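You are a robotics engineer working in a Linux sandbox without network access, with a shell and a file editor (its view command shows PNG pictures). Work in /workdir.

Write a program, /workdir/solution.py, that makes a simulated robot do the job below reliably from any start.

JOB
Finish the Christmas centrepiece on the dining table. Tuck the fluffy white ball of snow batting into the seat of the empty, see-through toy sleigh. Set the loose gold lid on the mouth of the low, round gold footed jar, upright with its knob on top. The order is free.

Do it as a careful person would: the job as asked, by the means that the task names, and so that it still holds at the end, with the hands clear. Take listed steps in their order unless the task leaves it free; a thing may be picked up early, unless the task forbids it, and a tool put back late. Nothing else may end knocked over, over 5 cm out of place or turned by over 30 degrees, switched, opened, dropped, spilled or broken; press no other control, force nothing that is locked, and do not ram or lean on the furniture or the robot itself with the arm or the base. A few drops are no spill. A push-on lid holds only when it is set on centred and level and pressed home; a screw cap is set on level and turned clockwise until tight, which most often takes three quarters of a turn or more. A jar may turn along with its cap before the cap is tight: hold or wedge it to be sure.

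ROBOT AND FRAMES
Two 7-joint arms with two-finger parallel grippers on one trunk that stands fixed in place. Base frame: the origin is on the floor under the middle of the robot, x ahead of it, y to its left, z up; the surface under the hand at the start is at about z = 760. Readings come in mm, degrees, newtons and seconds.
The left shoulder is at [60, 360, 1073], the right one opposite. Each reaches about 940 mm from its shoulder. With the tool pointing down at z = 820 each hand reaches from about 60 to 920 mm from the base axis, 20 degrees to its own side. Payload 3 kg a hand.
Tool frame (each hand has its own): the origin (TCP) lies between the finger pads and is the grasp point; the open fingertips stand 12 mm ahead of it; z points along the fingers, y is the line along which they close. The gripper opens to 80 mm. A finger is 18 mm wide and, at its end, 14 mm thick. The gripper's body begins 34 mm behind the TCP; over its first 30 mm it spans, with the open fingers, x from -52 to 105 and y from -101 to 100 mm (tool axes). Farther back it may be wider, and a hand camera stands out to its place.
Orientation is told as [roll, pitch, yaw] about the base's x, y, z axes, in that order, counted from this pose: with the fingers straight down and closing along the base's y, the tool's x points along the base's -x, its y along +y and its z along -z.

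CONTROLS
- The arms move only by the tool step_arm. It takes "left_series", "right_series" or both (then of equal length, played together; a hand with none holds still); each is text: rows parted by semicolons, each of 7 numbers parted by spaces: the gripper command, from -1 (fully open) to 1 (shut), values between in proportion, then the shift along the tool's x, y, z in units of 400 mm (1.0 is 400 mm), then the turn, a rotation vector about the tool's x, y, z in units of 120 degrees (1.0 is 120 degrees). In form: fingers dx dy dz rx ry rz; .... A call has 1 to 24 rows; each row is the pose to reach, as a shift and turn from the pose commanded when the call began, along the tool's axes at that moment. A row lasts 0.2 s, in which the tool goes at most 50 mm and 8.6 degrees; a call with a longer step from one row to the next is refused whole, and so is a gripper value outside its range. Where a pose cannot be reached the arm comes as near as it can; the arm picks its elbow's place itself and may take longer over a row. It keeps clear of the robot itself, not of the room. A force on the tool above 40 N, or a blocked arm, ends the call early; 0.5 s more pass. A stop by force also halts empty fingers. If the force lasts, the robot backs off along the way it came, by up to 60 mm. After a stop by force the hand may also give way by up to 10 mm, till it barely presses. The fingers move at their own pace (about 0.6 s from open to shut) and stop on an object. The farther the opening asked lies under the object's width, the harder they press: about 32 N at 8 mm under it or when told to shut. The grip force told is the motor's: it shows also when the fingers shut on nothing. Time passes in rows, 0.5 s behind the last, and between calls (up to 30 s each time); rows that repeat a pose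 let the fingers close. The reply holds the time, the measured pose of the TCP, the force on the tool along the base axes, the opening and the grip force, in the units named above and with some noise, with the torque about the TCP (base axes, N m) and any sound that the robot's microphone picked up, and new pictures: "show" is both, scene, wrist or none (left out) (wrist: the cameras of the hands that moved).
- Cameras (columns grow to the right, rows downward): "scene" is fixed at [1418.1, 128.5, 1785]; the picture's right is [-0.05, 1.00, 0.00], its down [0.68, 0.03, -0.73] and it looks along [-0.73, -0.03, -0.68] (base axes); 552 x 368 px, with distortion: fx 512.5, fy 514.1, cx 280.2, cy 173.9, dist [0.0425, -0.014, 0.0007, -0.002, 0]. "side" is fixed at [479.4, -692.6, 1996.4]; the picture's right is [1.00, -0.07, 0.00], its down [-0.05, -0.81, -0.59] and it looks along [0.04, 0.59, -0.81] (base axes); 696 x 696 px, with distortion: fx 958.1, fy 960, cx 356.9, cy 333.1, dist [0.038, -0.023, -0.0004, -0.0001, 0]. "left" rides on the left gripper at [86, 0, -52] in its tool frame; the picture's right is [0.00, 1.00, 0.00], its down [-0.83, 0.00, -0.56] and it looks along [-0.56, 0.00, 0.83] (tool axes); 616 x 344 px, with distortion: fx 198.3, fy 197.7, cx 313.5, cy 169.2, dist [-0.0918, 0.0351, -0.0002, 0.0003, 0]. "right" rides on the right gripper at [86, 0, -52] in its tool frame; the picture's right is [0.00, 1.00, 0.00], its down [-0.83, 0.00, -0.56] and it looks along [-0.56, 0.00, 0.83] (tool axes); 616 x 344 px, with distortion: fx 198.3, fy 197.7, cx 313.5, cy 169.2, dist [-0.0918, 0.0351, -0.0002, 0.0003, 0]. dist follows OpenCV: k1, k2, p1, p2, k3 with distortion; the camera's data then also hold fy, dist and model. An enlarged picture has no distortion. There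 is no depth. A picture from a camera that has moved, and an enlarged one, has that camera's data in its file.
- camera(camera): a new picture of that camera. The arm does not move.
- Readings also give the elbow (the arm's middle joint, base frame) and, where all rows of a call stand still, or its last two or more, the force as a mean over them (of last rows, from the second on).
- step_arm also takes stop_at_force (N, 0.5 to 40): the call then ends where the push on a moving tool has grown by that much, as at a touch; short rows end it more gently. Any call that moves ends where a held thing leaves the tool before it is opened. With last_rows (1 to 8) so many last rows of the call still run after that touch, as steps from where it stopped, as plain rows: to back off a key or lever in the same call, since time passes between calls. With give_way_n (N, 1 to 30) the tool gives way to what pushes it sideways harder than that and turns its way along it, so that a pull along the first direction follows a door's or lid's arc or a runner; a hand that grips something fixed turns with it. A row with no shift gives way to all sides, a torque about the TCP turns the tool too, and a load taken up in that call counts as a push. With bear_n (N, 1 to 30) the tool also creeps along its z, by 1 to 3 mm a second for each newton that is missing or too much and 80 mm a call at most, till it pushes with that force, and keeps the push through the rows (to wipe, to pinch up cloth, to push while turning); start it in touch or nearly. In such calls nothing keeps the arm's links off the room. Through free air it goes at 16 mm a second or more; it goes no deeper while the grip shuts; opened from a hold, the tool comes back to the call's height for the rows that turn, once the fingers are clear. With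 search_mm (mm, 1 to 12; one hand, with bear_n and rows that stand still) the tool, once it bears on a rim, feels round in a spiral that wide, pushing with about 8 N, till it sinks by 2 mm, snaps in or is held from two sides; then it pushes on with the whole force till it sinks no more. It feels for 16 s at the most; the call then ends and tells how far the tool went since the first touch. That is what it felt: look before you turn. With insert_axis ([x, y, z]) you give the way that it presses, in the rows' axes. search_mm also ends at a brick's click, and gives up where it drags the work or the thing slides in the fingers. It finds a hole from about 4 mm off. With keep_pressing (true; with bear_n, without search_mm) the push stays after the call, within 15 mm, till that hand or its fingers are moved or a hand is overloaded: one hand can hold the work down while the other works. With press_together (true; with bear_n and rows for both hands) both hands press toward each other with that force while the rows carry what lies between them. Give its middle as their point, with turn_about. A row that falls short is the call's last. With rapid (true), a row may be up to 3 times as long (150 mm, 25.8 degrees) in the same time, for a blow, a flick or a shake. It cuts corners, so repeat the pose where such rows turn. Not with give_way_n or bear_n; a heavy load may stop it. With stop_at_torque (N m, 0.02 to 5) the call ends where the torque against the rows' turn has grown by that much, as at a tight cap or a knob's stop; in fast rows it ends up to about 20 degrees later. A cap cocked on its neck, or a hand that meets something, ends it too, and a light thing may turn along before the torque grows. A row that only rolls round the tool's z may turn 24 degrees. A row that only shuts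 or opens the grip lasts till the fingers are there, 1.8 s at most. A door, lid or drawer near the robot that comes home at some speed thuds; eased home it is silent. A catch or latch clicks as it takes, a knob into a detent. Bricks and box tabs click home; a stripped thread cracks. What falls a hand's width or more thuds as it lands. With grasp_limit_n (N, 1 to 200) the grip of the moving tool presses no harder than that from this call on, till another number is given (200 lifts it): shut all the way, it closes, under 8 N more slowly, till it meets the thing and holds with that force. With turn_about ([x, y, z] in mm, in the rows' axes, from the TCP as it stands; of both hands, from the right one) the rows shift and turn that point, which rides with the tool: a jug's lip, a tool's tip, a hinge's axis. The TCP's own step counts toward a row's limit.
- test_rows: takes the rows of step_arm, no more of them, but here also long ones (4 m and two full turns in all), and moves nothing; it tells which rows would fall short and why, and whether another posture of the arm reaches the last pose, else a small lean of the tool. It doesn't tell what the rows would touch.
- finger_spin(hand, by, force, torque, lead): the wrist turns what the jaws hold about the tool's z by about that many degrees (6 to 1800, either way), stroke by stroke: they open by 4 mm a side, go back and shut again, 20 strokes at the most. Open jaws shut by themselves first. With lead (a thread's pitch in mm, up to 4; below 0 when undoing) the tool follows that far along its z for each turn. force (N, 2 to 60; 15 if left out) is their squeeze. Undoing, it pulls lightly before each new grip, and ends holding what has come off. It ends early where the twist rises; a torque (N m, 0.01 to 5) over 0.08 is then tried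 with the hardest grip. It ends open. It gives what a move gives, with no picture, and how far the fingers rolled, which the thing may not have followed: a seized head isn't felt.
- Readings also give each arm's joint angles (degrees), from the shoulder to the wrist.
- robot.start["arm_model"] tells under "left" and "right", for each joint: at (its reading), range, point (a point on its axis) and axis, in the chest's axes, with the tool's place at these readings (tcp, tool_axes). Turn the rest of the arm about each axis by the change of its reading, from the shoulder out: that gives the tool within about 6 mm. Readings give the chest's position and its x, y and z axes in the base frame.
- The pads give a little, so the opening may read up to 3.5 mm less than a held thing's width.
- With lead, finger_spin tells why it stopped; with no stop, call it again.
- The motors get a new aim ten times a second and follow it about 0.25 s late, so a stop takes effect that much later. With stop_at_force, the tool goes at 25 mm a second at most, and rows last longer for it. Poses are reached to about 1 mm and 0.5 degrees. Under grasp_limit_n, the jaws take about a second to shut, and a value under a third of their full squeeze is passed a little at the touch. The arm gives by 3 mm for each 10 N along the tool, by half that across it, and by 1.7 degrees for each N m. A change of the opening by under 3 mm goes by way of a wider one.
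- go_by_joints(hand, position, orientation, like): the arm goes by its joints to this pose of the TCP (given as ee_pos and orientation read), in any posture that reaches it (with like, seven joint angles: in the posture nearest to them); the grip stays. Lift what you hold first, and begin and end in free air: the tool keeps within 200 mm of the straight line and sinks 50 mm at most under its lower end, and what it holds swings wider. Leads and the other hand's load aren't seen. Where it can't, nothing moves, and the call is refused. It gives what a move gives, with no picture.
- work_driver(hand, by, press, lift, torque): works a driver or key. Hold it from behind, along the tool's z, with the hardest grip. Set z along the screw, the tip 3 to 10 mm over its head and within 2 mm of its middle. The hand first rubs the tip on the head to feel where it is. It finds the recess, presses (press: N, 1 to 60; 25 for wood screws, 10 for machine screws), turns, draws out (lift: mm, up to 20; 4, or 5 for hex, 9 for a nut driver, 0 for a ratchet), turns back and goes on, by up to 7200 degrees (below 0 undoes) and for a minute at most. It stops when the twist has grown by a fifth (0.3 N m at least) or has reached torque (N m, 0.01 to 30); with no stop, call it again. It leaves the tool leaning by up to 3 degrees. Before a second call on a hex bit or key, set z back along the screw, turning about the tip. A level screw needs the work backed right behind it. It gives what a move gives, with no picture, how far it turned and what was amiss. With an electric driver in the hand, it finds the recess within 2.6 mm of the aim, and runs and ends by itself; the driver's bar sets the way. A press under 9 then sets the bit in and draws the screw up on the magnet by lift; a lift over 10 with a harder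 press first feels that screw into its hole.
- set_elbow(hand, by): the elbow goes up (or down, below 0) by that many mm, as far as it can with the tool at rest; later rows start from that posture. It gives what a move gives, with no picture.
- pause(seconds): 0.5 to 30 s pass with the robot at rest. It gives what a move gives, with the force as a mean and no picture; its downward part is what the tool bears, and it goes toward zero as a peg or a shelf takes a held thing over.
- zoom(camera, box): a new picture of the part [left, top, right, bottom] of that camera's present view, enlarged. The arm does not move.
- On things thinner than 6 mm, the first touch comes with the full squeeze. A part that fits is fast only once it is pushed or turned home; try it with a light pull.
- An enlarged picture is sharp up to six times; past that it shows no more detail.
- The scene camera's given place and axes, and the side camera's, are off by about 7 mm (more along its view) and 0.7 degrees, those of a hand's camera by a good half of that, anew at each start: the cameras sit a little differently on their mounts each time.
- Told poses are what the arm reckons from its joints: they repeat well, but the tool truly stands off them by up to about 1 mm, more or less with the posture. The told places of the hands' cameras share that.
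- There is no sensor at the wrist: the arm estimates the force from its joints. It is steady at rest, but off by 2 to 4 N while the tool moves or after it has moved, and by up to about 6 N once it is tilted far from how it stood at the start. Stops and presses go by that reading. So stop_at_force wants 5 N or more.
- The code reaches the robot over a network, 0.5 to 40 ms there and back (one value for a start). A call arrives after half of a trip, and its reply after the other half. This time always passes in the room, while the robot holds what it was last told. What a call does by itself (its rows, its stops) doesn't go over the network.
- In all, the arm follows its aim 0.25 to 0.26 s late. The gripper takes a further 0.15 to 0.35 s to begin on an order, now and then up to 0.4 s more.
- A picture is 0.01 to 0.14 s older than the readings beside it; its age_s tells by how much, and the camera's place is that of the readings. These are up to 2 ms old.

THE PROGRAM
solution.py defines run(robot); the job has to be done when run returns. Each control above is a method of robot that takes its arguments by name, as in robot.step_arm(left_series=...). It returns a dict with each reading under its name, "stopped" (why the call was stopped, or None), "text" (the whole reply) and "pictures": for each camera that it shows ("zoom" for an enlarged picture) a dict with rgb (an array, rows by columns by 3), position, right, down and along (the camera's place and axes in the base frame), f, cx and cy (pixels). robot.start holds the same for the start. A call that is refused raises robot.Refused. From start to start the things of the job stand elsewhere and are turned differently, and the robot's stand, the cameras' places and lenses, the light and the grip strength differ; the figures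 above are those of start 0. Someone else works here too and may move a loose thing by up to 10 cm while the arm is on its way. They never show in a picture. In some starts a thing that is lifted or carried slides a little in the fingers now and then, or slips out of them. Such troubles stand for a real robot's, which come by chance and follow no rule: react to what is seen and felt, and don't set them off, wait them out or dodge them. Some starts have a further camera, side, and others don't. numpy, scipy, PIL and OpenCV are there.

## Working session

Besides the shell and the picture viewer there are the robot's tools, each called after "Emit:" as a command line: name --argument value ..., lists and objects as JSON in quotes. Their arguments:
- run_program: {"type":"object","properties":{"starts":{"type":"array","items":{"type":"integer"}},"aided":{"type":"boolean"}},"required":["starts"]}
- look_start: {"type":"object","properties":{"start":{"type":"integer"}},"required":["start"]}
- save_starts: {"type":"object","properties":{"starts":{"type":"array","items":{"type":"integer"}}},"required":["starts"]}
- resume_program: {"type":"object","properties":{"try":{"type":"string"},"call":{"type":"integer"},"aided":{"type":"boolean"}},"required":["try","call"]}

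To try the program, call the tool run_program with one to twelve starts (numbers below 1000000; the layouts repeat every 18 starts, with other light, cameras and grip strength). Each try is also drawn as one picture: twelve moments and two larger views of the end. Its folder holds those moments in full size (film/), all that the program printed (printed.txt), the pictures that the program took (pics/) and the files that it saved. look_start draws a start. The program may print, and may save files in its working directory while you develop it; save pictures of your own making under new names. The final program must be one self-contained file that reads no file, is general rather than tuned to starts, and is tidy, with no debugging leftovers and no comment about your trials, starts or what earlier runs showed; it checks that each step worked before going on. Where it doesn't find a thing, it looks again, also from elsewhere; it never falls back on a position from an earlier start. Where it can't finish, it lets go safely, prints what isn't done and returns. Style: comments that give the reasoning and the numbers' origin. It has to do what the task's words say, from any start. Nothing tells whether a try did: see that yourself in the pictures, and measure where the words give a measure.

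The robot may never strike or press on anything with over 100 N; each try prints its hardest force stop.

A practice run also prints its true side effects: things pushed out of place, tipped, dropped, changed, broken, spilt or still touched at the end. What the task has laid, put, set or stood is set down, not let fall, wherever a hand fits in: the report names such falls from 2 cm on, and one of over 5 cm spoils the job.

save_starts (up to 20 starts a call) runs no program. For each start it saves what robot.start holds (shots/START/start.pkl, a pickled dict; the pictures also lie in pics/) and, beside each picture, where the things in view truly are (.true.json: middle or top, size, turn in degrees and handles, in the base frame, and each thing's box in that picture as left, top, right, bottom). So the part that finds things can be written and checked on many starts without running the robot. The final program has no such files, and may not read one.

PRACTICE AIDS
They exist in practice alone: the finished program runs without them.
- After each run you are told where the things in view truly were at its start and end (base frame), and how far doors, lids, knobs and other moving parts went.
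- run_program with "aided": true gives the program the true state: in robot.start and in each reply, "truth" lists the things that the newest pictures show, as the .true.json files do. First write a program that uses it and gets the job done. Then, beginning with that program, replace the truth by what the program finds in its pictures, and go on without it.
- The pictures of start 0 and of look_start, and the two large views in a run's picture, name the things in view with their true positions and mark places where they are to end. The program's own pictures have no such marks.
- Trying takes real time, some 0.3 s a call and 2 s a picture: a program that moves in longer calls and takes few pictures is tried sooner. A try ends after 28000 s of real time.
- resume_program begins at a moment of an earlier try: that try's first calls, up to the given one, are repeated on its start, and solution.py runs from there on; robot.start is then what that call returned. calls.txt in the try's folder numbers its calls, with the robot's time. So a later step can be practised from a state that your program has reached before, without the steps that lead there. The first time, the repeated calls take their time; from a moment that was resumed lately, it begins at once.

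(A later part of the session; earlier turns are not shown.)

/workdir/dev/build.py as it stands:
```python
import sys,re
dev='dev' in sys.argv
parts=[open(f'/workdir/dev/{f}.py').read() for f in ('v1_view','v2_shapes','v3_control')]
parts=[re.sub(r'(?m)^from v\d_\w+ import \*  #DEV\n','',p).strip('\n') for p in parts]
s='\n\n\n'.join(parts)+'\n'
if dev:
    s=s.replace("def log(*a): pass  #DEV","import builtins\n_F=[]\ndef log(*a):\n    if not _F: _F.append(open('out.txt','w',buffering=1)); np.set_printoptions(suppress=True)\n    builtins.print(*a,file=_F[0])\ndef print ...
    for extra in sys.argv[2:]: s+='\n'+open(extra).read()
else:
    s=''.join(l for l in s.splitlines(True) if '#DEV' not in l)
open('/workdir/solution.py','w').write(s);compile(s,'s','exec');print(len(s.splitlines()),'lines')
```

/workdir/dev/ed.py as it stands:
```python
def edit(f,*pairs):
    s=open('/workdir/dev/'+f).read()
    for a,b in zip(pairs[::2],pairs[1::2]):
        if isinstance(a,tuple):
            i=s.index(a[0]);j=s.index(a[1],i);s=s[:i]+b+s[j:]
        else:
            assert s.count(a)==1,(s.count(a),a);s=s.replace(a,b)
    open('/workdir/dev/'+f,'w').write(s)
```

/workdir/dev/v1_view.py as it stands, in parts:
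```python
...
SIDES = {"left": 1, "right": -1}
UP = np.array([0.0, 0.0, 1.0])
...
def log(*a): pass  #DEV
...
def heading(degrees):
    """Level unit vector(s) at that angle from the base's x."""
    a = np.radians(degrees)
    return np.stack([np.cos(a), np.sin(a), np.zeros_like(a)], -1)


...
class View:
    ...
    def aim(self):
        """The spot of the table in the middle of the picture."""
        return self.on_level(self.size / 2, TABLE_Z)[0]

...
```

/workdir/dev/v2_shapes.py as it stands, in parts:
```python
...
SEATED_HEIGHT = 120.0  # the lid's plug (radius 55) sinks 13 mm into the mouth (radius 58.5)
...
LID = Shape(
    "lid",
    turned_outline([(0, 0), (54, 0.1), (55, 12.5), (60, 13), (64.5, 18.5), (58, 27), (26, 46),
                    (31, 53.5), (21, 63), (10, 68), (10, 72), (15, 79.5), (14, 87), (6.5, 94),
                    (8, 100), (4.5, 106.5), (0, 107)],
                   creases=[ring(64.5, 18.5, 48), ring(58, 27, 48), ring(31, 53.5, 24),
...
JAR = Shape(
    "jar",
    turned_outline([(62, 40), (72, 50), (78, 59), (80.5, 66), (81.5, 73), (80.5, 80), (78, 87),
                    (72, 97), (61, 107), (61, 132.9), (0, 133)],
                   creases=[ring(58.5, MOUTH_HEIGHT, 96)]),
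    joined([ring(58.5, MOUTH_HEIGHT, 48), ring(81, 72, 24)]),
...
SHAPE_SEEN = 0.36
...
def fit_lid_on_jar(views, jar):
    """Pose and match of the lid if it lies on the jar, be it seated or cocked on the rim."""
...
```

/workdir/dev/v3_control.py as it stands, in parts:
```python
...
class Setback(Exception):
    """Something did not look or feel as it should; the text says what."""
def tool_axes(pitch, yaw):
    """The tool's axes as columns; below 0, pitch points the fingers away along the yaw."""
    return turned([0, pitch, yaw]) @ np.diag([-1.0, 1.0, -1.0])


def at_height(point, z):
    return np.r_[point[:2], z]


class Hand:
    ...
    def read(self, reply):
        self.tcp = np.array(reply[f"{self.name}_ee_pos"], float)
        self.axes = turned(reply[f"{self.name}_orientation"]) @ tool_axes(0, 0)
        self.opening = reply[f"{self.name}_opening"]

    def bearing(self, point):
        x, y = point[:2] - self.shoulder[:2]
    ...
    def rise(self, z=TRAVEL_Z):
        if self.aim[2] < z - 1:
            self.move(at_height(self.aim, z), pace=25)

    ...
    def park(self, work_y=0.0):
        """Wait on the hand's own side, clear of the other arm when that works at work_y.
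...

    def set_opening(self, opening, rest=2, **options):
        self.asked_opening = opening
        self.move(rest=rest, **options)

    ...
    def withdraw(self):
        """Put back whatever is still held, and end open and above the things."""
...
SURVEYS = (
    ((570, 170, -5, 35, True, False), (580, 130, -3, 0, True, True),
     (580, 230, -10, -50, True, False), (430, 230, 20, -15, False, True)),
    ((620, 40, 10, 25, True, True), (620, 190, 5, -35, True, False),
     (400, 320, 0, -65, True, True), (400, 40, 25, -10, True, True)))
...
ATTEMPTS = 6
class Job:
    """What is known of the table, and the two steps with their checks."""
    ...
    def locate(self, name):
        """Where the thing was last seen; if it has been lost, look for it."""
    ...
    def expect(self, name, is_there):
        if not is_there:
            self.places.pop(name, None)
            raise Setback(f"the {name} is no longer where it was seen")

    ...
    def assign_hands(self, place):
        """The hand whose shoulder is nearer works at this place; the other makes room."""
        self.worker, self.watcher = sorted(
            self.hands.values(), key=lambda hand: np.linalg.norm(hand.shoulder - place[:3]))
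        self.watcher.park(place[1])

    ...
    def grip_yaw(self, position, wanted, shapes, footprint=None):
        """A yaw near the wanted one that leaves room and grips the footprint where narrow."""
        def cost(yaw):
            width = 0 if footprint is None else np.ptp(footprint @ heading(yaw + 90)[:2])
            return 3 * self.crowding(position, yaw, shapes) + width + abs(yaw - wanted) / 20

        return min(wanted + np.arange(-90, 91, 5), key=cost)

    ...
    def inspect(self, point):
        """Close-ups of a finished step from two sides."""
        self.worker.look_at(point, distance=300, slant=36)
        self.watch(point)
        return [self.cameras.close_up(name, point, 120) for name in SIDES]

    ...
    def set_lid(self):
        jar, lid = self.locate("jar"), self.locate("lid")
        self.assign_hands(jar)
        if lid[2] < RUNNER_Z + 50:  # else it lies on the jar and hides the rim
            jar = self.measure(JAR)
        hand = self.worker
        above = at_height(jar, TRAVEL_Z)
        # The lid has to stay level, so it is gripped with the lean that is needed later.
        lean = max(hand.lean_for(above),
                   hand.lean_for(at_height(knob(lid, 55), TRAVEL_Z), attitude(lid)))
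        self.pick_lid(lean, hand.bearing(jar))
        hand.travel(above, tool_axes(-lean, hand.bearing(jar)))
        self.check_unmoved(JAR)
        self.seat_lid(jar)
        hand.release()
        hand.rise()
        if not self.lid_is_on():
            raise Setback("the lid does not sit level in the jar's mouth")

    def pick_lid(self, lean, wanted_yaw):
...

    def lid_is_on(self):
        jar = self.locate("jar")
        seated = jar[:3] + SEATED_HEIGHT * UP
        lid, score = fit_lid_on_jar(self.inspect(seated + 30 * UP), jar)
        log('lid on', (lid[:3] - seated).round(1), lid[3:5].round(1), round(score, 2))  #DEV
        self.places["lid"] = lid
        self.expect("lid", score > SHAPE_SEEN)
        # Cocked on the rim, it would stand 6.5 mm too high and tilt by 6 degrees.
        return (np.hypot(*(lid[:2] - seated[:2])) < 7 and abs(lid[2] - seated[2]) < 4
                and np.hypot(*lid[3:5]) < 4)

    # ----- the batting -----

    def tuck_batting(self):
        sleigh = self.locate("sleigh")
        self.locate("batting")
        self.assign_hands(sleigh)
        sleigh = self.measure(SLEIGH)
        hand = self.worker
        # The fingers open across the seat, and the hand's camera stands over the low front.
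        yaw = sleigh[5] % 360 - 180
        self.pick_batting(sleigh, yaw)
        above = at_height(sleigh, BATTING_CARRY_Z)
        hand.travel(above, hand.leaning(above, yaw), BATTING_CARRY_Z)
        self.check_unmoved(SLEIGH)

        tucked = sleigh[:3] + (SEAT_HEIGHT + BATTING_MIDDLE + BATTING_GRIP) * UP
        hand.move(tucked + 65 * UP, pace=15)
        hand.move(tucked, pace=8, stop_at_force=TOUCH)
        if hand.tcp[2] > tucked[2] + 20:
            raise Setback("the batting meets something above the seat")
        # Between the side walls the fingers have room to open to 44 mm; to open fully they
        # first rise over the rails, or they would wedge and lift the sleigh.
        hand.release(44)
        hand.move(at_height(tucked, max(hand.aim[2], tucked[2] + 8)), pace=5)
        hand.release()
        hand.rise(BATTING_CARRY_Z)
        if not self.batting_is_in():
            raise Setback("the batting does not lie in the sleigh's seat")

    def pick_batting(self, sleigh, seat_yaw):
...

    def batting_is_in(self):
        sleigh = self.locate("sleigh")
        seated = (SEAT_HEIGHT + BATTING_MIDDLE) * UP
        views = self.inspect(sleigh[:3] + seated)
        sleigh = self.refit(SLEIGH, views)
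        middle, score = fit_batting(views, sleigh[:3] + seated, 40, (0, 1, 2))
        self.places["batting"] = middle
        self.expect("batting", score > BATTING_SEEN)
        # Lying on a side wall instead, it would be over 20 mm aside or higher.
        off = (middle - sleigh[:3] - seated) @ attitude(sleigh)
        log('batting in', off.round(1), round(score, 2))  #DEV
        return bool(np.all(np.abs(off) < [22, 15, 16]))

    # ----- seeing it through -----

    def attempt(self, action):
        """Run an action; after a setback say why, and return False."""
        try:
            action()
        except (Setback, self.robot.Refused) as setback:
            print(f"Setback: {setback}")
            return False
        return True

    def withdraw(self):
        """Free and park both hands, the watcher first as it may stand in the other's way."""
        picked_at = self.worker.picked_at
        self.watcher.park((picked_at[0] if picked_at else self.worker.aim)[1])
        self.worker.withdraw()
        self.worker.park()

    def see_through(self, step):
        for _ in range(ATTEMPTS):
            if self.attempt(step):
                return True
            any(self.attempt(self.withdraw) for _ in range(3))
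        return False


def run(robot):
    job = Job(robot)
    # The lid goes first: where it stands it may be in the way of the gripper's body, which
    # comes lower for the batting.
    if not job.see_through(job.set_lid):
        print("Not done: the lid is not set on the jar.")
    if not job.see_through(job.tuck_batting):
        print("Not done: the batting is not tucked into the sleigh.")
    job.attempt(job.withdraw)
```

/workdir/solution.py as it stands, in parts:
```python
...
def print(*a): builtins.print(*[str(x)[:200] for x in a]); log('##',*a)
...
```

```bash
cd /workdir/dev; cat > x_move.py <<'E'
# fault injection: lid and batting are first carried 10 cm to awkward places
import os
rng=np.random.default_rng(int.from_bytes(os.urandom(4),'little'))
def run(robot):
    global SURVEYS
    job=Job(robot)
    jar,lid,bat,sl=[job.locate(n) for n in ('jar','lid','batting','sleigh')]
    ball=jar[:3]+[-124,-249,0]
    d=lambda a,b:np.hypot(*(a[:2]-b[:2]))
    ang=180 if lid[0]<330 else (np.degrees(np.arctan2(*(ball-lid[:3])[1::-1])) if lid[0]>395 else -90)
    to=next(p for p in (lid[:3]+r*heading(ang+a) for r in (100,80,60) for a in (0,20,-20,40,-40,70,-70)) if d(p,bat)>105 and d(p,ball)>110 and p[0]>jar[0]-520)
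    def mv_lid():
        job.locate('lid'); job.assign_hands(jar); job.pick_lid(0,-20); h=job.worker
        h.picked_at=(at_height(to,839),h.aim_axes); job.withdraw()
    job.see_through(mv_lid)
    job.places['lid']=np.r_[to,0,0,0]
    tb=[p for p in (bat+100*heading(a) for a in rng.uniform(0,360,50)) if d(p,to)>105 and d(p,ball)>85][0]
    def mv_bat():
        job.locate('batting'); job.assign_hands(sl); job.pick_batting(sl,65); h=job.worker
        yaw=job.grip_yaw(tb+16*UP,65,(LID,JAR))
        h.picked_at=(at_height(tb,805),tool_axes(0,yaw)); job.withdraw()
    job.see_through(mv_bat)
    second=rng.random()<0.5
    if second: SURVEYS=SURVEYS[::-1]
    print('INJECT lid',to.round(),'batting',tb.round(),'second',second)
    job.places={}; job.cameras.mount_errors={}
    print('done',job.see_through(job.set_lid),job.see_through(job.tuck_batting))
    job.attempt(job.withdraw)
E
python build.py dev x_move.py
```

```text
1146 lines
```

Emit:
run_program --starts '[0,1,3,7,10,15]'

```text
start 0: the program ran to its end; ended at 1201 s after 668 calls; force stops 0; side effects: jar lid is still touched; jar lid was dropped, not set down; picture: runs/014_start0/film.png
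truly, at the start (base frame, mm): tuft of snow batting middle [431.0, -150.0, 789.0]; left sleigh seat top [758.0, -48.0, 795.0], turned -115.0 degrees; jar lid middle [302.0, 151.0, 813.0], turned -87.0 degrees; footed jar middle [740.0, 152.0, 829.0], turned -90.0 degrees; deer figurine middle [727.0, 311.0, 846.0], turned -127.0 degrees; domed urn lid middle [876.0, -320.0, 1281.0], turned -90.0 degrees; hammered ball ornament middle [616.0, -97.0, 798.0], turned -120.0 degrees; tall brass urn middle [875.0, -320.0, 993.0], turned -90.0 degrees; toy sleigh middle [757.0, -49.0, 831.0], turned -115.0 degrees
truly, at the end (base frame, mm): tuft of snow batting middle [519.0, -104.0, 789.0]; left sleigh seat top [758.0, -48.0, 795.0], turned -115.0 degrees; jar lid middle [178.0, 85.0, 742.0], turned -85.0 degrees; footed jar middle [740.0, 152.0, 829.0], turned -90.0 degrees; hammered ball ornament middle [637.0, -463.0, 798.0], turned -49.0 degrees; deer figurine middle [727.0, 311.0, 846.0], turned -127.0 degrees
truly, parts that move: lantern door turns from 0 (shut) to 120 (open) degrees: 0 at the start, 0 to 0 on the way, 0 at the end
Setback: stopped in row 12 (left hand): the held thing left the tool; the commanded pose is now the measured one
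INJECT lid [225.  86. 760.] batting [ 522. -114.  789.] second True
Setback: the lid is not to be seen from any of the stations
Setback: the lid is not to be seen from any of the stations
Setback: the lid is not to be seen from any of the stations
Setback: the lid is not to be seen from any of the stations
Setback: the lid is not to be seen from any of the stations
Setback: the lid is not to be seen from any of the stations
Setback: the left hand cannot reach [ 536.   81. 1095.]
Setback: the left hand cannot reach [ 536.   81. 1095.]
Setback: the left hand cannot reach [ 536.   81. 1095.]
Setback: the left hand cannot reach [ 536.   81. 1095.]
Setback: the left hand cannot reach [ 536.   81. 1095.]
Setback: the left hand cannot reach [ 536.   81. 1095.]
done False False

start 1: the program ran to its end; ended at 307 s after 144 calls; force stops 0; side effects: none; picture: runs/014_start1/film.png
truly, at the start (base frame, mm): tuft of snow batting middle [431.0, -250.0, 789.0]; left sleigh seat top [758.0, -148.0, 795.0], turned -115.0 degrees; jar lid middle [335.0, -121.0, 813.0], turned 8.0 degrees; footed jar middle [740.0, 52.0, 829.0], turned -90.0 degrees; domed urn lid middle [876.0, -420.0, 1281.0], turned -90.0 degrees; tall brass urn middle [876.0, -420.0, 993.0], turned -90.0 degrees; deer figurine middle [727.0, 211.0, 846.0], turned -127.0 degrees; hammered ball ornament middle [637.0, -563.0, 798.0], turned -49.0 degrees; hammered ball ornament middle [616.0, -197.0, 798.0], turned -120.0 degrees
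truly, at the end (base frame, mm): tuft of snow batting middle [757.0, -149.0, 824.0]; left sleigh seat top [758.0, -148.0, 795.0], turned -115.0 degrees; jar lid middle [741.0, 52.0, 935.0], turned 8.0 degrees; footed jar middle [740.0, 52.0, 829.0], turned -90.0 degrees; glitter bauble middle [396.0, 713.0, 1035.0], turned -11.0 degrees; hammered ball ornament middle [637.0, -563.0, 798.0], turned -49.0 degrees; hammered ball ornament middle [616.0, -197.0, 798.0], turned -120.0 degrees
truly, parts that move: lantern door turns from 0 (shut) to 120 (open) degrees: 0 at the start, 0 to 0 on the way, 0 at the end
INJECT lid [ 301. -214.  760.] batting [ 374. -332.  789.] second True
done True True

start 3: the program ran to its end; ended at 1173 s after 636 calls; force stops 0; side effects: jar lid is still touched; picture: runs/014_start3/film.png
truly, at the start (base frame, mm): tuft of snow batting middle [381.0, -200.0, 789.0]; left sleigh seat top [708.0, -98.0, 795.0], turned -115.0 degrees; jar lid middle [267.0, -54.0, 813.0], turned -121.0 degrees; footed jar middle [690.0, 102.0, 829.0], turned -90.0 degrees; hammered ball ornament middle [566.0, -147.0, 798.0], turned -120.0 degrees; deer figurine middle [677.0, 261.0, 846.0], turned -127.0 degrees; domed urn lid middle [826.0, -370.0, 1281.0], turned -90.0 degrees; tall brass urn middle [825.0, -370.0, 993.0], turned -90.0 degrees; toy sleigh middle [707.0, -99.0, 831.0], turned -115.0 degrees; table runner middle [696.0, -363.0, 761.0], its own corners [[523.0, 555.0, 761.0], [522.0, -1277.0, 761.0], [867.0, -1279.0, 761.0], [868.0, 552.0, 761.0]], 100% lying open; hammered ball ornament middle [587.0, -513.0, 798.0], turned -49.0 degrees
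truly, at the end (base frame, mm): tuft of snow batting middle [354.0, -92.0, 789.0]; left sleigh seat top [708.0, -98.0, 795.0], turned -115.0 degrees; jar lid middle [135.0, -92.0, 793.0], turned -119.0 degrees; footed jar middle [690.0, 102.0, 829.0], turned -90.0 degrees; hammered ball ornament middle [587.0, -513.0, 798.0], turned -49.0 degrees; glitter bauble middle [346.0, 763.0, 1035.0], turned -11.0 degrees; hammered ball ornament middle [566.0, -147.0, 798.0], turned -120.0 degrees; deer figurine middle [677.0, 261.0, 846.0], turned -127.0 degrees; tall brass urn middle [825.0, -370.0, 993.0], turned -90.0 degrees; domed urn lid middle [826.0, -370.0, 1281.0], turned -90.0 degrees; table runner middle [696.0, -363.0, 761.0], its own corners [[523.0, 555.0, 761.0], [522.0, -1277.0, 761.0], [867.0, -1279.0, 761.0], [868.0, 552.0, 761.0]], 100% lying open
truly, parts that move: lantern door turns from 0 (shut) to 120 (open) degrees: 0 at the start, 0 to 0 on the way, 0 at the end
INJECT lid [172. -89. 760.] batting [ 360. -105.  789.] second True
Setback: the lid is not to be seen from any of the stations
Setback: the lid is not to be seen from any of the stations
Setback: the lid is not to be seen from any of the stations
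Setback: the lid is not to be seen from any of the stations
Setback: the lid is not to be seen from any of the stations
Setback: the lid is not to be seen from any of the stations
Setback: the left hand cannot reach [ 497.   50. 1095.]
Setback: the left hand cannot reach [ 497.   50. 1095.]
Setback: the left hand cannot reach [ 497.   50. 1095.]
Setback: the left hand cannot reach [ 497.   50. 1095.]
Setback: the left hand cannot reach [ 497.   50. 1095.]
Setback: the left hand cannot reach [ 497.   50. 1095.]
done False False

start 7: the program ran to its end; ended at 276 s after 138 calls; force stops 0; side effects: none; picture: runs/014_start7/film.png
truly, at the start (base frame, mm): tuft of snow batting middle [381.0, -250.0, 789.0]; left sleigh seat top [708.0, -148.0, 795.0], turned -115.0 degrees; jar lid middle [400.0, -40.0, 813.0], turned -92.0 degrees; footed jar middle [690.0, 52.0, 829.0], turned -90.0 degrees; domed urn lid middle [826.0, -420.0, 1281.0], turned -90.0 degrees; tall brass urn middle [825.0, -420.0, 993.0], turned -90.0 degrees; deer figurine middle [677.0, 211.0, 846.0], turned -127.0 degrees; hammered ball ornament middle [566.0, -197.0, 798.0], turned -120.0 degrees; toy sleigh middle [707.0, -149.0, 831.0], turned -115.0 degrees; table runner middle [696.0, -413.0, 761.0], its own corners [[523.0, 505.0, 761.0], [522.0, -1327.0, 761.0], [867.0, -1329.0, 761.0], [867.0, 502.0, 761.0]], 100% lying open; hammered ball ornament middle [587.0, -563.0, 798.0], turned -49.0 degrees
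truly, at the end (base frame, mm): tuft of snow batting middle [707.0, -151.0, 824.0]; left sleigh seat top [708.0, -148.0, 795.0], turned -115.0 degrees; jar lid middle [690.0, 53.0, 935.0], turned -92.0 degrees; footed jar middle [690.0, 52.0, 829.0], turned -90.0 degrees; hammered ball ornament middle [587.0, -563.0, 798.0], turned -49.0 degrees; hammered ball ornament middle [566.0, -197.0, 798.0], turned -120.0 degrees; tall brass urn middle [825.0, -420.0, 993.0], turned -90.0 degrees; domed urn lid middle [826.0, -420.0, 1281.0], turned -90.0 degrees; table runner middle [696.0, -413.0, 761.0], its own corners [[523.0, 505.0, 761.0], [522.0, -1327.0, 761.0], [867.0, -1329.0, 761.0], [868.0, 502.0, 761.0]], 100% lying open; deer figurine middle [677.0, 211.0, 846.0], turned -127.0 degrees
truly, parts that move: lantern door turns from 0 (shut) to 120 (open) degrees: 0 at the start, 0 to 0 on the way, 0 at the end
INJECT lid [ 473. -108.  760.] batting [ 288. -210.  789.] second False
done True True

start 10: the program ran to its end; ended at 339 s after 178 calls; force stops 0; side effects: gold ball was pushed out of place; picture: runs/014_start10/film.png
truly, at the start (base frame, mm): tuft of snow batting middle [431.0, -200.0, 789.0]; left sleigh seat top [758.0, -98.0, 795.0], turned -115.0 degrees; jar lid middle [439.0, -21.0, 813.0], turned 3.0 degrees; footed jar middle [740.0, 102.0, 829.0], turned -90.0 degrees; hammered ball ornament middle [616.0, -147.0, 798.0], turned -120.0 degrees; domed urn lid middle [876.0, -370.0, 1281.0], turned -90.0 degrees; tall brass urn middle [875.0, -370.0, 993.0], turned -90.0 degrees; toy sleigh middle [757.0, -99.0, 831.0], turned -115.0 degrees; table runner middle [746.0, -363.0, 761.0], its own corners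 [[573.0, 555.0, 761.0], [572.0, -1277.0, 761.0], [917.0, -1279.0, 761.0], [918.0, 552.0, 761.0]], 100% lying open; deer figurine middle [727.0, 261.0, 846.0], turned -127.0 degrees; hammered ball ornament middle [637.0, -513.0, 798.0], turned -49.0 degrees
truly, at the end (base frame, mm): tuft of snow batting middle [760.0, -99.0, 824.0]; jar lid middle [740.0, 102.0, 935.0], turned 6.0 degrees; footed jar middle [740.0, 102.0, 828.0], turned -90.0 degrees; glitter bauble middle [396.0, 763.0, 1035.0], turned -11.0 degrees; hammered ball ornament middle [637.0, -513.0, 798.0], turned -49.0 degrees; hammered ball ornament middle [669.0, -300.0, 804.0], turned 160.0 degrees
truly, parts that move: lantern door turns from 0 (shut) to 120 (open) degrees: 0 at the start, 0 to 0 on the way, 0 at the end
Setback: stopped in row 1 (left hand): the held thing left the tool; the commanded pose is now the measured one
INJECT lid [520. -78. 760.] batting [ 419. -299.  789.] second False
done True True

start 15: the program ran to its end; ended at 374 s after 187 calls; force stops 0; side effects: none; picture: runs/014_start15/film.png
truly, at the start (base frame, mm): tuft of snow batting middle [381.0, -200.0, 789.0]; left sleigh seat top [708.0, -98.0, 795.0], turned -115.0 degrees; jar lid middle [356.0, -62.0, 813.0], turned 154.0 degrees; footed jar middle [690.0, 102.0, 829.0], turned -90.0 degrees; domed urn lid middle [826.0, -370.0, 1281.0], turned -90.0 degrees; tall brass urn middle [826.0, -370.0, 993.0], turned -90.0 degrees; hammered ball ornament middle [566.0, -147.0, 798.0], turned -120.0 degrees; deer figurine middle [677.0, 261.0, 846.0], turned -127.0 degrees; toy sleigh middle [707.0, -99.0, 831.0], turned -115.0 degrees
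truly, at the end (base frame, mm): tuft of snow batting middle [707.0, -98.0, 824.0]; left sleigh seat top [708.0, -98.0, 795.0], turned -115.0 degrees; jar lid middle [691.0, 102.0, 935.0], turned 156.0 degrees; footed jar middle [690.0, 102.0, 829.0], turned -90.0 degrees; hammered ball ornament middle [587.0, -513.0, 798.0], turned -49.0 degrees; glitter bauble middle [346.0, 763.0, 1035.0], turned -11.0 degrees; hammered ball ornament middle [566.0, -147.0, 798.0], turned -120.0 degrees; deer figurine middle [677.0, 261.0, 846.0], turned -127.0 degrees; tall brass urn middle [826.0, -370.0, 993.0], turned -90.0 degrees; domed urn lid middle [826.0, -370.0, 1281.0], turned -90.0 degrees; table runner middle [696.0, -363.0, 761.0], its own corners [[522.0, 555.0, 761.0], [522.0, -1276.0, 761.0], [867.0, -1279.0, 761.0], [867.0, 552.0, 761.0]], 100% lying open
truly, parts that move: lantern door turns from 0 (shut) to 120 (open) degrees: 0 at the start, 0 to 0 on the way, 0 at the end
INJECT lid [ 292. -139.  760.] batting [ 444. -277.  789.] second True
Setback: stopped in row 12 (left hand): the held thing left the tool; the commanded pose is now the measured one
done True True
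```

```bash
cd /workdir/dev; grep -B3 -m1 "cannot reach" ../runs/014_start0/out.txt | sed 's/  */ /g' | cut -c1-150; sed -n '1,3p' ../runs/014_start0/calls.txt | cut -c1-300; ls ../runs/014_start0; echo; grep -n "stopped\|^##\|^survey lid\|^refit lid" ../runs/014_start10/out.txt | sed 's/  */ /g' | cut -c1-160; grep -A12 "^survey lid" ../runs/014_start10/out.txt | sed -n '14,200p' | sed 's/  */ /g' | cut -c1-130 | grep -v "^[a-z-]" | tail -22
```

```text
664.5 right [ 521.9 -111.8 965. ] 0.6 0.0 [-0.1, 0.0, 64.0] [-0.3, -0.6, 0.7] 23.9 
667.6 right [756.7 -48.1 965. ] 0.7 0.1 [-0.1, 0.0, 64.0] [-0.7, -1.0, -0.4] 23.9 
670.3 left [ 535.8 81.3 1095.4] 42.2 5.6 [-0.7, -26.1, -26.0] [-1.7, 1.8, -1.1] 80.0 
## Setback: the left hand cannot reach [ 536. 81. 1095.]
1 3.1 s step_arm
2 5.5 s step_arm
3 5.5 s zoom
calls.txt
film
film.png
out.txt
pics
printed.txt
solution.py

15:survey lid [([438.8, -20.3, 760.0, 0.0, 0.0, 0.0], 0.66), ([740.3, 103.0, 882.0, 0.0, 0.0, 0.0], 0.0)]
21:refit lid [438.5 -19.8 760. 0. 0. 0. ] 0.7
24:refit lid [439. -19.6 760. 0. 0. 0. ] 0.71
32:65.6 left [520.4 -78.1 884. ] 146.1 0.0 [-0.1, -0.1, -19.9] [1.9, 1.9, 1.6] 0.0 stopped in row 1 (left hand): the held thing left the tool; the commanded pos
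33:## Setback: stopped in row 1 (left hand): the held thing left the tool; the commanded pose is now the measured one
47:survey lid [([513.0, -107.2, 760.0, 0.0, 0.0, 0.0], 0.61), ([740.3, 103.0, 882.0, 0.0, 0.0, 0.0], 0.0)]
51:refit lid [ 513. -106.4 760. 0. 0. 0. ] 0.66
54:refit lid [ 513.3 -106.4 760. 0. 0. 0. ] 0.77
63:137.8 left [520.4 -78.1 839. ] 2.5 0.0 [0.0, 0.0, -20.1] [-0.7, 1.6, 0.4] 29.4 stopped in row 18 (left hand): the force on the tool changed by as much as was
83:## INJECT lid [520. -78. 760.] batting [ 419. -299. 789.] second False
97:survey lid [([521.7, -77.7, 760.0, 0.0, 0.0, 0.0], 0.59), ([740.3, 102.7, 882.0, 0.0, 0.0, 0.0], 0.0)]
105:refit lid [521.7 -77.4 760. 0. 0. 0. ] 0.7
108:refit lid [521.7 -77.4 760. 0. 0. 0. ] 0.7
119:268.5 left [740.6 101.8 958.9] 2.6 0.0 [0.0, 0.0, -20.7] [2.0, 1.8, -1.3] 29.1 stopped in row 21 (left hand): the force on the tool changed by as much as wa
153:## done True True
104.9 right [ 420. -507.2 1100. ] 0.4 0.2 [0.0, 0.2, 0.1] [-1.0, -0.8, -0.5] 80.0 
109.5 left [ 513. -107.2 1030. ] 0.7 0.1 [0.0, 0.0, -20.1] [1.1, 1.1, 1.5] 80.0 
112.2 left [ 513. -107.2 895. ] 0.5 0.1 [0.0, 0.0, -20.1] [-1.1, 0.0, 1.4] 80.0 
113.4 left [ 513. -106.4 885. ] 1.2 0.0 [0.0, 0.0, -20.1] [1.7, 0.4, 0.3] 80.0 
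116.5 left [ 513. -106.4 840. ] 0.9 0.0 [0.0, 0.0, -20.1] [0.7, 1.8, 0.2] 80.0 
117.6 left [ 513.3 -106.4 840. ] 0.7 0.0 [0.0, 0.0, -20.1] [1.2, 1.8, 0.3] 80.0 
119.5 left [ 513.4 -106.2 839.9] 0.1 0.1 [0.1, 0.0, -20.1] [-0.8, 1.9, 2.0] 29.4 
120.8 left [ 513.4 -106.2 839.9] 0.1 0.1 [0.1, 0.0, -20.1] [-0.8, 1.8, 1.9] 29.4 
123.9 left [ 513.4 -106.1 1030. ] 0.1 0.2 [-0.1, 0.0, -20.1] [-0.8, -0.9, -0.2] 29.3 
125.0 right [ 420. -478.1 1100. ] 0.5 0.2 [0.0, 0.2, 0.1] [-1.0, -0.9, 1.1] 80.0 
233.6 left [ 686.6 123. 1066.7] 0.5 0.3 [0.0, -6.2, -20.5] [0.4, 0.7, -0.7] 80.0 
235.2 right [ 420. -477.7 1100. ] 0.7 0.2 [-0.1, 0.0, 0.2] [0.7, -0.7, -0.5] 80.0 
237.9 left [ 521.7 -77.7 1030. ] 1.0 0.1 [0.1, 0.0, -20.7] [-0.6, 2.0, 1.3] 80.0 
240.7 left [521.7 -77.7 895. ] 0.8 0.0 [0.0, 0.0, -20.7] [-1.1, -1.0, 0.3] 80.0 
241.9 left [521.7 -77.4 885. ] 0.9 0.0 [0.0, 0.0, -20.7] [-1.0, 2.0, -0.1] 80.0 
245.0 left [521.7 -77.4 840. ] 0.5 0.0 [0.0, 0.0, -20.7] [0.2, -0.2, -0.5] 80.0 
246.1 left [521.7 -77.4 840. ] 0.6 0.0 [0.0, 0.0, -20.7] [0.0, -0.5, -0.4] 80.0 
```

View /workdir/runs/014_start10/film.png

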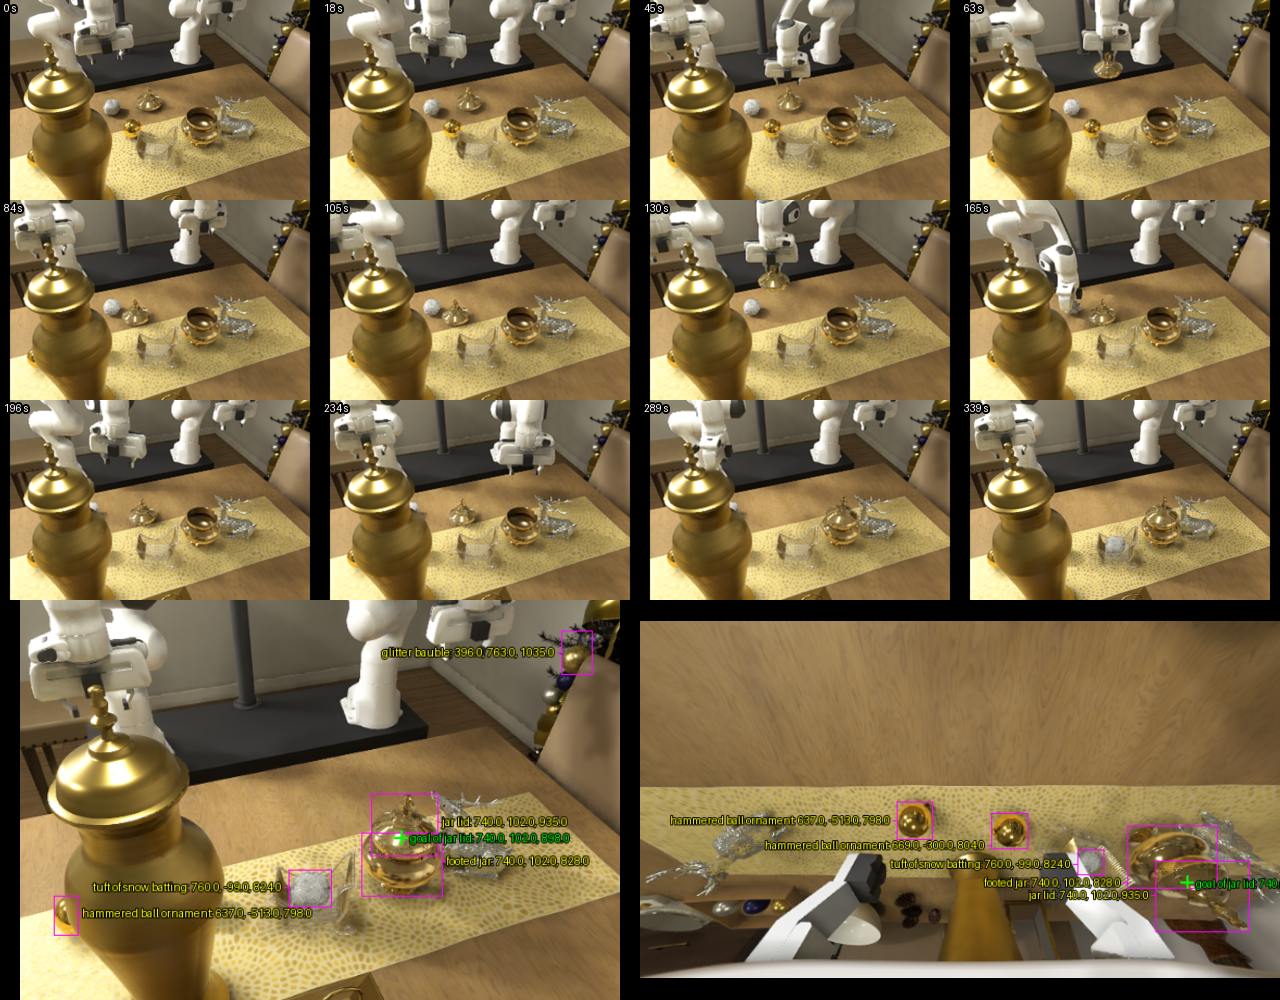

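```bash
cd /workdir/dev; sed -n '26,32p' ../runs/014_start10/out.txt | sed 's/  */ /g' | cut -c1-130; for s in 0 15; do grep -B2 -m1 "left the tool" ../runs/014_start$s/out.txt | sed 's/  */ /g' | cut -c1-130; done; awk '$2>664 && $2<672' ../runs/014_start0/calls.txt; grep "left \[ 53[0-9]" ../runs/010_start23/out.txt | cut -c1-100;  awk '$2>118 && $2<130' ../runs/010_start23/calls.txt
cat > x_joint.py <<'E'
def run(robot):
    import builtins
    for k in ('left_joint angles','left_elbow','right_joint angles','right_elbow','stopped'): builtins.print(k,robot.start.get(k))
    builtins.print([l for l in robot.start['text'].split('\n') if not l.startswith(('left_','right_','chest'))])
    for s in SIDES: builtins.print([j['range'] for j in robot.start['arm_model'][s]['joints']] if 'arm_model' in robot.start else None)
E
python build.py dev x_joint.py
```

```text
52.8 left [438.9 -19.7 840.1] 0.5 0.1 [0.0, -0.1, -19.9] [0.7, 0.2, -0.7] 29.4 
54.1 left [438.9 -19.8 840.1] 0.3 0.1 [0.0, -0.1, -19.9] [0.7, 0.8, -1.0] 29.4 
57.2 left [ 438.8 -19.9 1030. ] 0.6 0.1 [-0.1, -0.1, -19.9] [-0.9, 1.9, -3.0] 29.4 
58.5 right [ 420. -478.1 1100. ] 0.5 0.1 [0.0, -0.1, -0.1] [-1.6, -2.1, -0.8] 80.0 
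63.2 left [ 438.9 -19.7 1030. ] 0.4 0.0 [-0.1, -0.1, -19.9] [1.3, 1.7, -2.1] 29.4 
64.9 left [ 520.4 -78.1 1030. ] 0.5 0.0 [-0.1, -0.1, -19.9] [0.2, 1.2, -0.5] 0.0 thud
65.6 left [520.4 -78.1 884. ] 146.1 0.0 [-0.1, -0.1, -19.9] [1.9, 1.9, 1.6] 0.0 stopped in row 1 (left hand): the held thing left 
52.2 left [302.5 151.1 840. ] 0.3 0.1 [-0.1, -0.1, -20.1] [-0.3, 0.3, 0.3] 29.7 
53.5 left [302.5 151. 840. ] 0.3 0.1 [-0.1, -0.1, -20.1] [0.4, -0.3, 0.1] 29.7 
56.3 left [ 302.6 150.9 1030. ] 17.1 0.3 [-0.1, -0.4, -20.1] [0.1, 1.1, 1.5] 0.0 stopped in row 12 (left hand): the held thing lef
203.6 left [ 293.3 -139. 840. ] 0.4 0.1 [0.0, -0.2, -22.2] [-0.8, 0.3, 1.5] 29.6 
204.9 left [ 293.2 -139. 840. ] 0.2 0.1 [0.0, -0.2, -22.2] [-0.4, 0.6, 1.9] 29.6 
207.7 left [ 293.2 -138.9 1030. ] 13.5 0.1 [-0.1, -0.2, -22.2] [0.7, -1.5, 0.3] 0.0 stopped in row 12 (left hand): the held thing 
417 664.5 s step_arm
418 667.6 s step_arm
419 670.3 s step_arm
122.5 left [ 538.9   78.9 1095.4] 0.8 0.1 [0.0, -29.9, -30.3] [-0.7, 1.3, 0.6] 79.6  
144.9 left [ 538.9   78.9 1062.4] 0.5 0.1 [0.0, -29.9, -30.3] [1.3, 0.3, 3.3] 79.6  
65 119.2 s step_arm
66 122.5 s step_arm
67 122.5 s zoom
68 124.7 s step_arm
69 128.5 s step_arm
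1123 lines
```

Emit:
resume_program --try "014_start0" --call 419

```text
start 0: the program crashed; ended at 670 s after 0 calls; force stops 0; side effects: jar lid is still touched; batting is still touched; jar lid was dropped, not set down; picture: runs/015_start0/film.png
truly, at the start (base frame, mm): tuft of snow batting middle [431.0, -150.0, 789.0]; left sleigh seat top [758.0, -48.0, 795.0], turned -115.0 degrees; jar lid middle [302.0, 151.0, 813.0], turned -87.0 degrees; footed jar middle [740.0, 152.0, 829.0], turned -90.0 degrees; deer figurine middle [727.0, 311.0, 846.0], turned -127.0 degrees; domed urn lid middle [876.0, -320.0, 1281.0], turned -90.0 degrees; hammered ball ornament middle [616.0, -97.0, 798.0], turned -120.0 degrees; tall brass urn middle [875.0, -320.0, 993.0], turned -90.0 degrees; toy sleigh middle [757.0, -49.0, 831.0], turned -115.0 degrees
truly, at the end (base frame, mm): tuft of snow batting middle [757.0, -49.0, 946.0]; left sleigh seat top [758.0, -48.0, 795.0], turned -115.0 degrees; jar lid middle [178.0, 86.0, 742.0], turned -86.0 degrees; footed jar middle [740.0, 152.0, 829.0], turned -90.0 degrees; toy sleigh middle [757.0, -49.0, 831.0], turned -115.0 degrees; hammered ball ornament middle [616.0, -97.0, 798.0], turned -120.0 degrees; tall brass urn middle [875.0, -320.0, 993.0], turned -90.0 degrees; lantern door middle [1061.0, -142.0, 879.0], turned to 0.0 degrees (shut 0.0, open 120.0); table runner middle [746.0, -313.0, 761.0], its own corners [[573.0, 605.0, 761.0], [572.0, -1227.0, 761.0], [917.0, -1229.0, 761.0], [918.0, 602.0, 761.0]], 100% lying open; lantern middle [1135.0, -140.0, 926.0], turned -90.0 degrees; deer figurine middle [727.0, 311.0, 846.0], turned -127.0 degrees; domed urn lid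 middle [876.0, -320.0, 1281.0], turned -90.0 degrees
truly, parts that move: lantern door turns from 0 (shut) to 120 (open) degrees: 0 at the start, 0 to 0 on the way, 0 at the end
left_joint angles [-108.8, 22.2, 136.5, 140.9, -28.5, 31.8, 21.5]
left_elbow [93.1, 439.1, 1387.8]
right_joint angles [-120.1, -75.7, 97.2, 59.9, 74.0, 91.0, -63.3]
right_elbow [285.8, -134.0, 1141.0]
stopped None
['clock: 670.3', 'left hand out of reach, approached as far as the arm can: row 10 (row 10: the arm would meet the other arm; short by 17.0 mm and 2.0 degrees)', "left joints allow a turn about the tool's z of: [100.0, 0.0]"]
Traceback (most recent call last):
  File "solution.py", line 1123, in run
    for s in SIDES: builtins.print([j['range'] for j in robot.start['arm_model'][s]['joints']] if 'arm_model' in robot.start else None)
                                                        ~~~~~~~~~~~~~~~~~~~~~~~~~~~^^^^^^^^^^
KeyError: 'joints'
```

Emit:
resume_program --try "010_start23" --call 66

```text
start 23: the program crashed; ended at 122 s after 0 calls; force stops 0; side effects: batting is still touched; picture: runs/016_start23/film.png
truly, at the start (base frame, mm): tuft of snow batting middle [431.0, -150.0, 789.0]; left sleigh seat top [758.0, -48.0, 795.0], turned -115.0 degrees; jar lid middle [383.0, 122.0, 813.0], turned 62.0 degrees; footed jar middle [740.0, 152.0, 829.0], turned -90.0 degrees; domed urn lid middle [876.0, -320.0, 1281.0], turned -90.0 degrees; hammered ball ornament middle [616.0, -97.0, 798.0], turned -120.0 degrees; tall brass urn middle [875.0, -320.0, 993.0], turned -90.0 degrees
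truly, at the end (base frame, mm): tuft of snow batting middle [761.0, -49.0, 947.0]; left sleigh seat top [758.0, -48.0, 795.0], turned -115.0 degrees; jar lid middle [739.0, 151.0, 935.0], turned 62.0 degrees; footed jar middle [740.0, 152.0, 829.0], turned -90.0 degrees; toy sleigh middle [757.0, -49.0, 831.0], turned -115.0 degrees; hammered ball ornament middle [616.0, -97.0, 798.0], turned -120.0 degrees; tall brass urn middle [875.0, -320.0, 993.0], turned -90.0 degrees; lantern door middle [1061.0, -142.0, 879.0], turned to 0.0 degrees (shut 0.0, open 120.0); table runner middle [746.0, -313.0, 761.0], its own corners [[573.0, 605.0, 761.0], [572.0, -1227.0, 761.0], [917.0, -1229.0, 761.0], [918.0, 602.0, 761.0]], 100% lying open; lantern middle [1135.0, -140.0, 926.0], turned -90.0 degrees; domed urn lid middle [876.0, -320.0, 1281.0], turned -90.0 degrees; deer figurine middle [727.0, 311.0, 846.0], turned -127.0 degrees
truly, parts that move: lantern door turns from 0 (shut) to 120 (open) degrees: 0 at the start, 0 to 0 on the way, 0 at the end
left_joint angles [6.5, -11.9, 24.2, 138.3, 11.0, 23.0, -7.8]
left_elbow [64.9, 325.1, 1397.9]
right_joint angles [16.8, 47.7, 11.4, 63.0, -9.0, 70.1, -36.7]
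right_elbow [330.9, -260.8, 1225.9]
stopped None
['clock: 122.5', "left joints allow a turn about the tool's z of: [210.0, -160.0]"]
Traceback (most recent call last):
  File "solution.py", line 1123, in run
    for s in SIDES: builtins.print([j['range'] for j in robot.start['arm_model'][s]['joints']] if 'arm_model' in robot.start else None)
                                                        ~~~~~~~~~~~~~~~~~~~~~~~~~~~^^^^^^^^^^
KeyError: 'joints'
```

```bash
cd /workdir/dev; python - <<'E'
from ed import edit
edit('v3_control.py',
'''    def set_opening(self''','''    def untwist(self):
        """While parked, take up the first posture again.

        The arm picks its elbow's place as it goes, and each round trip leaves it a little
        elsewhere. Over many rounds it would wander into the other arm's way.
        """
        self.read(self.robot.go_by_joints(
            hand=self.name, position=self.aim.tolist(), orientation=[0, 0, 0],
            like=list(map(float, self.robot.start[f"{self.name}_joint angles"]))))
        self.aim, self.aim_axes = self.tcp, self.axes

    def set_opening(self''',
'''        self.opening = reply[f"{self.name}_opening"]
''','''        self.opening = reply[f"{self.name}_opening"]
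        if abs(self.tcp[0] - 420) < 4 and abs(self.tcp[2] - 1100) < 4: log('joints', reply['clock'], self.name, self.tcp, reply[self.name + '_joint angles'], reply[self.name + '_elbow'])  #DEV
''',
'''        hand.rise()
        if not self.lid_is_on():
            raise Setback("the lid does not sit level in the jar's mouth")
''','''        hand.rise()
        self.check_lid()
''',
('    def lid_is_on(self):','    # ----- the batting'),
'''    def check_lid(self):
        jar = self.locate("jar")
        seated = jar[:3] + SEATED_HEIGHT * UP
        lid, score = fit_lid_on_jar(self.inspect(seated + 30 * UP), jar)
        log('lid on', (lid[:3] - seated).round(1), lid[3:5].round(1), round(score, 2))  #DEV
        self.places["lid"] = lid
        self.expect("lid", score > SHAPE_SEEN)
        # Cocked on the rim, it would stand at least 6.5 mm too high and tilt by 6 degrees.
        off = lid[:3] - seated
        if np.hypot(*off[:2]) > 7 or abs(off[2]) > 4 or np.hypot(*lid[3:5]) > 4:
            raise Setback("the lid does not sit level in the jar's mouth")

    def recheck_lid(self):
        self.assign_hands(self.locate("jar"))
        self.check_lid()

''',
'''        if not self.batting_is_in():
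            raise Setback("the batting does not lie in the sleigh's seat")
''','''        self.check_batting()
''',
'def batting_is_in(self):','def check_batting(self):',
'''        return bool(np.all(np.abs(off) < [22, 15, 16]))
''','''        if np.any(np.abs(off) > [22, 15, 16]):
            raise Setback("the batting does not lie in the sleigh's seat")
''')
s=open('v3_control.py').read()
s=s[:s.index('    # ----- seeing it through')]+'''    # ----- seeing it through -----

    def succeeds(self, action):
        """Run an action; after a setback say why, and return False."""
        try:
            action()
        except (Setback, self.robot.Refused) as setback:
            print(f"Setback: {setback}")
            return False
        return True

    def withdraw(self):
        """Free and park both hands, the watcher first as it may stand in the other's way."""
        picked_at = self.worker.picked_at
        self.watcher.park((picked_at[0] if picked_at else self.worker.aim)[1])
        self.worker.withdraw()
        for hand in (self.worker, self.watcher):
            hand.park()
            hand.untwist()

    def clear_hands(self):
        for _ in range(3):
            if self.succeeds(self.withdraw):
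                break

    def see_through(self, step, attempts=ATTEMPTS):
        for _ in range(attempts):
            if self.succeeds(step):
                return True
            self.clear_hands()
        return False


def run(robot):
    job = Job(robot)
    # The lid goes first: where it stands it may be in the way of the gripper's body, which
    # comes lower for the batting.
    lid_is_set = job.see_through(job.set_lid)
    batting_is_tucked = job.see_through(job.tuck_batting)
    # Since then a hand has worked beside the jar, and the batting is out of the lid's way.
    if not (lid_is_set and job.see_through(job.recheck_lid, attempts=1)):
        lid_is_set = job.see_through(job.set_lid)
    job.clear_hands()
    if not lid_is_set:
        print("Not done: the lid is not set on the jar.")
    if not batting_is_tucked:
        print("Not done: the batting is not tucked into the sleigh.")
'''
open('v3_control.py','w').write(s)
E
python build.py dev
```

```text
1145 lines
```

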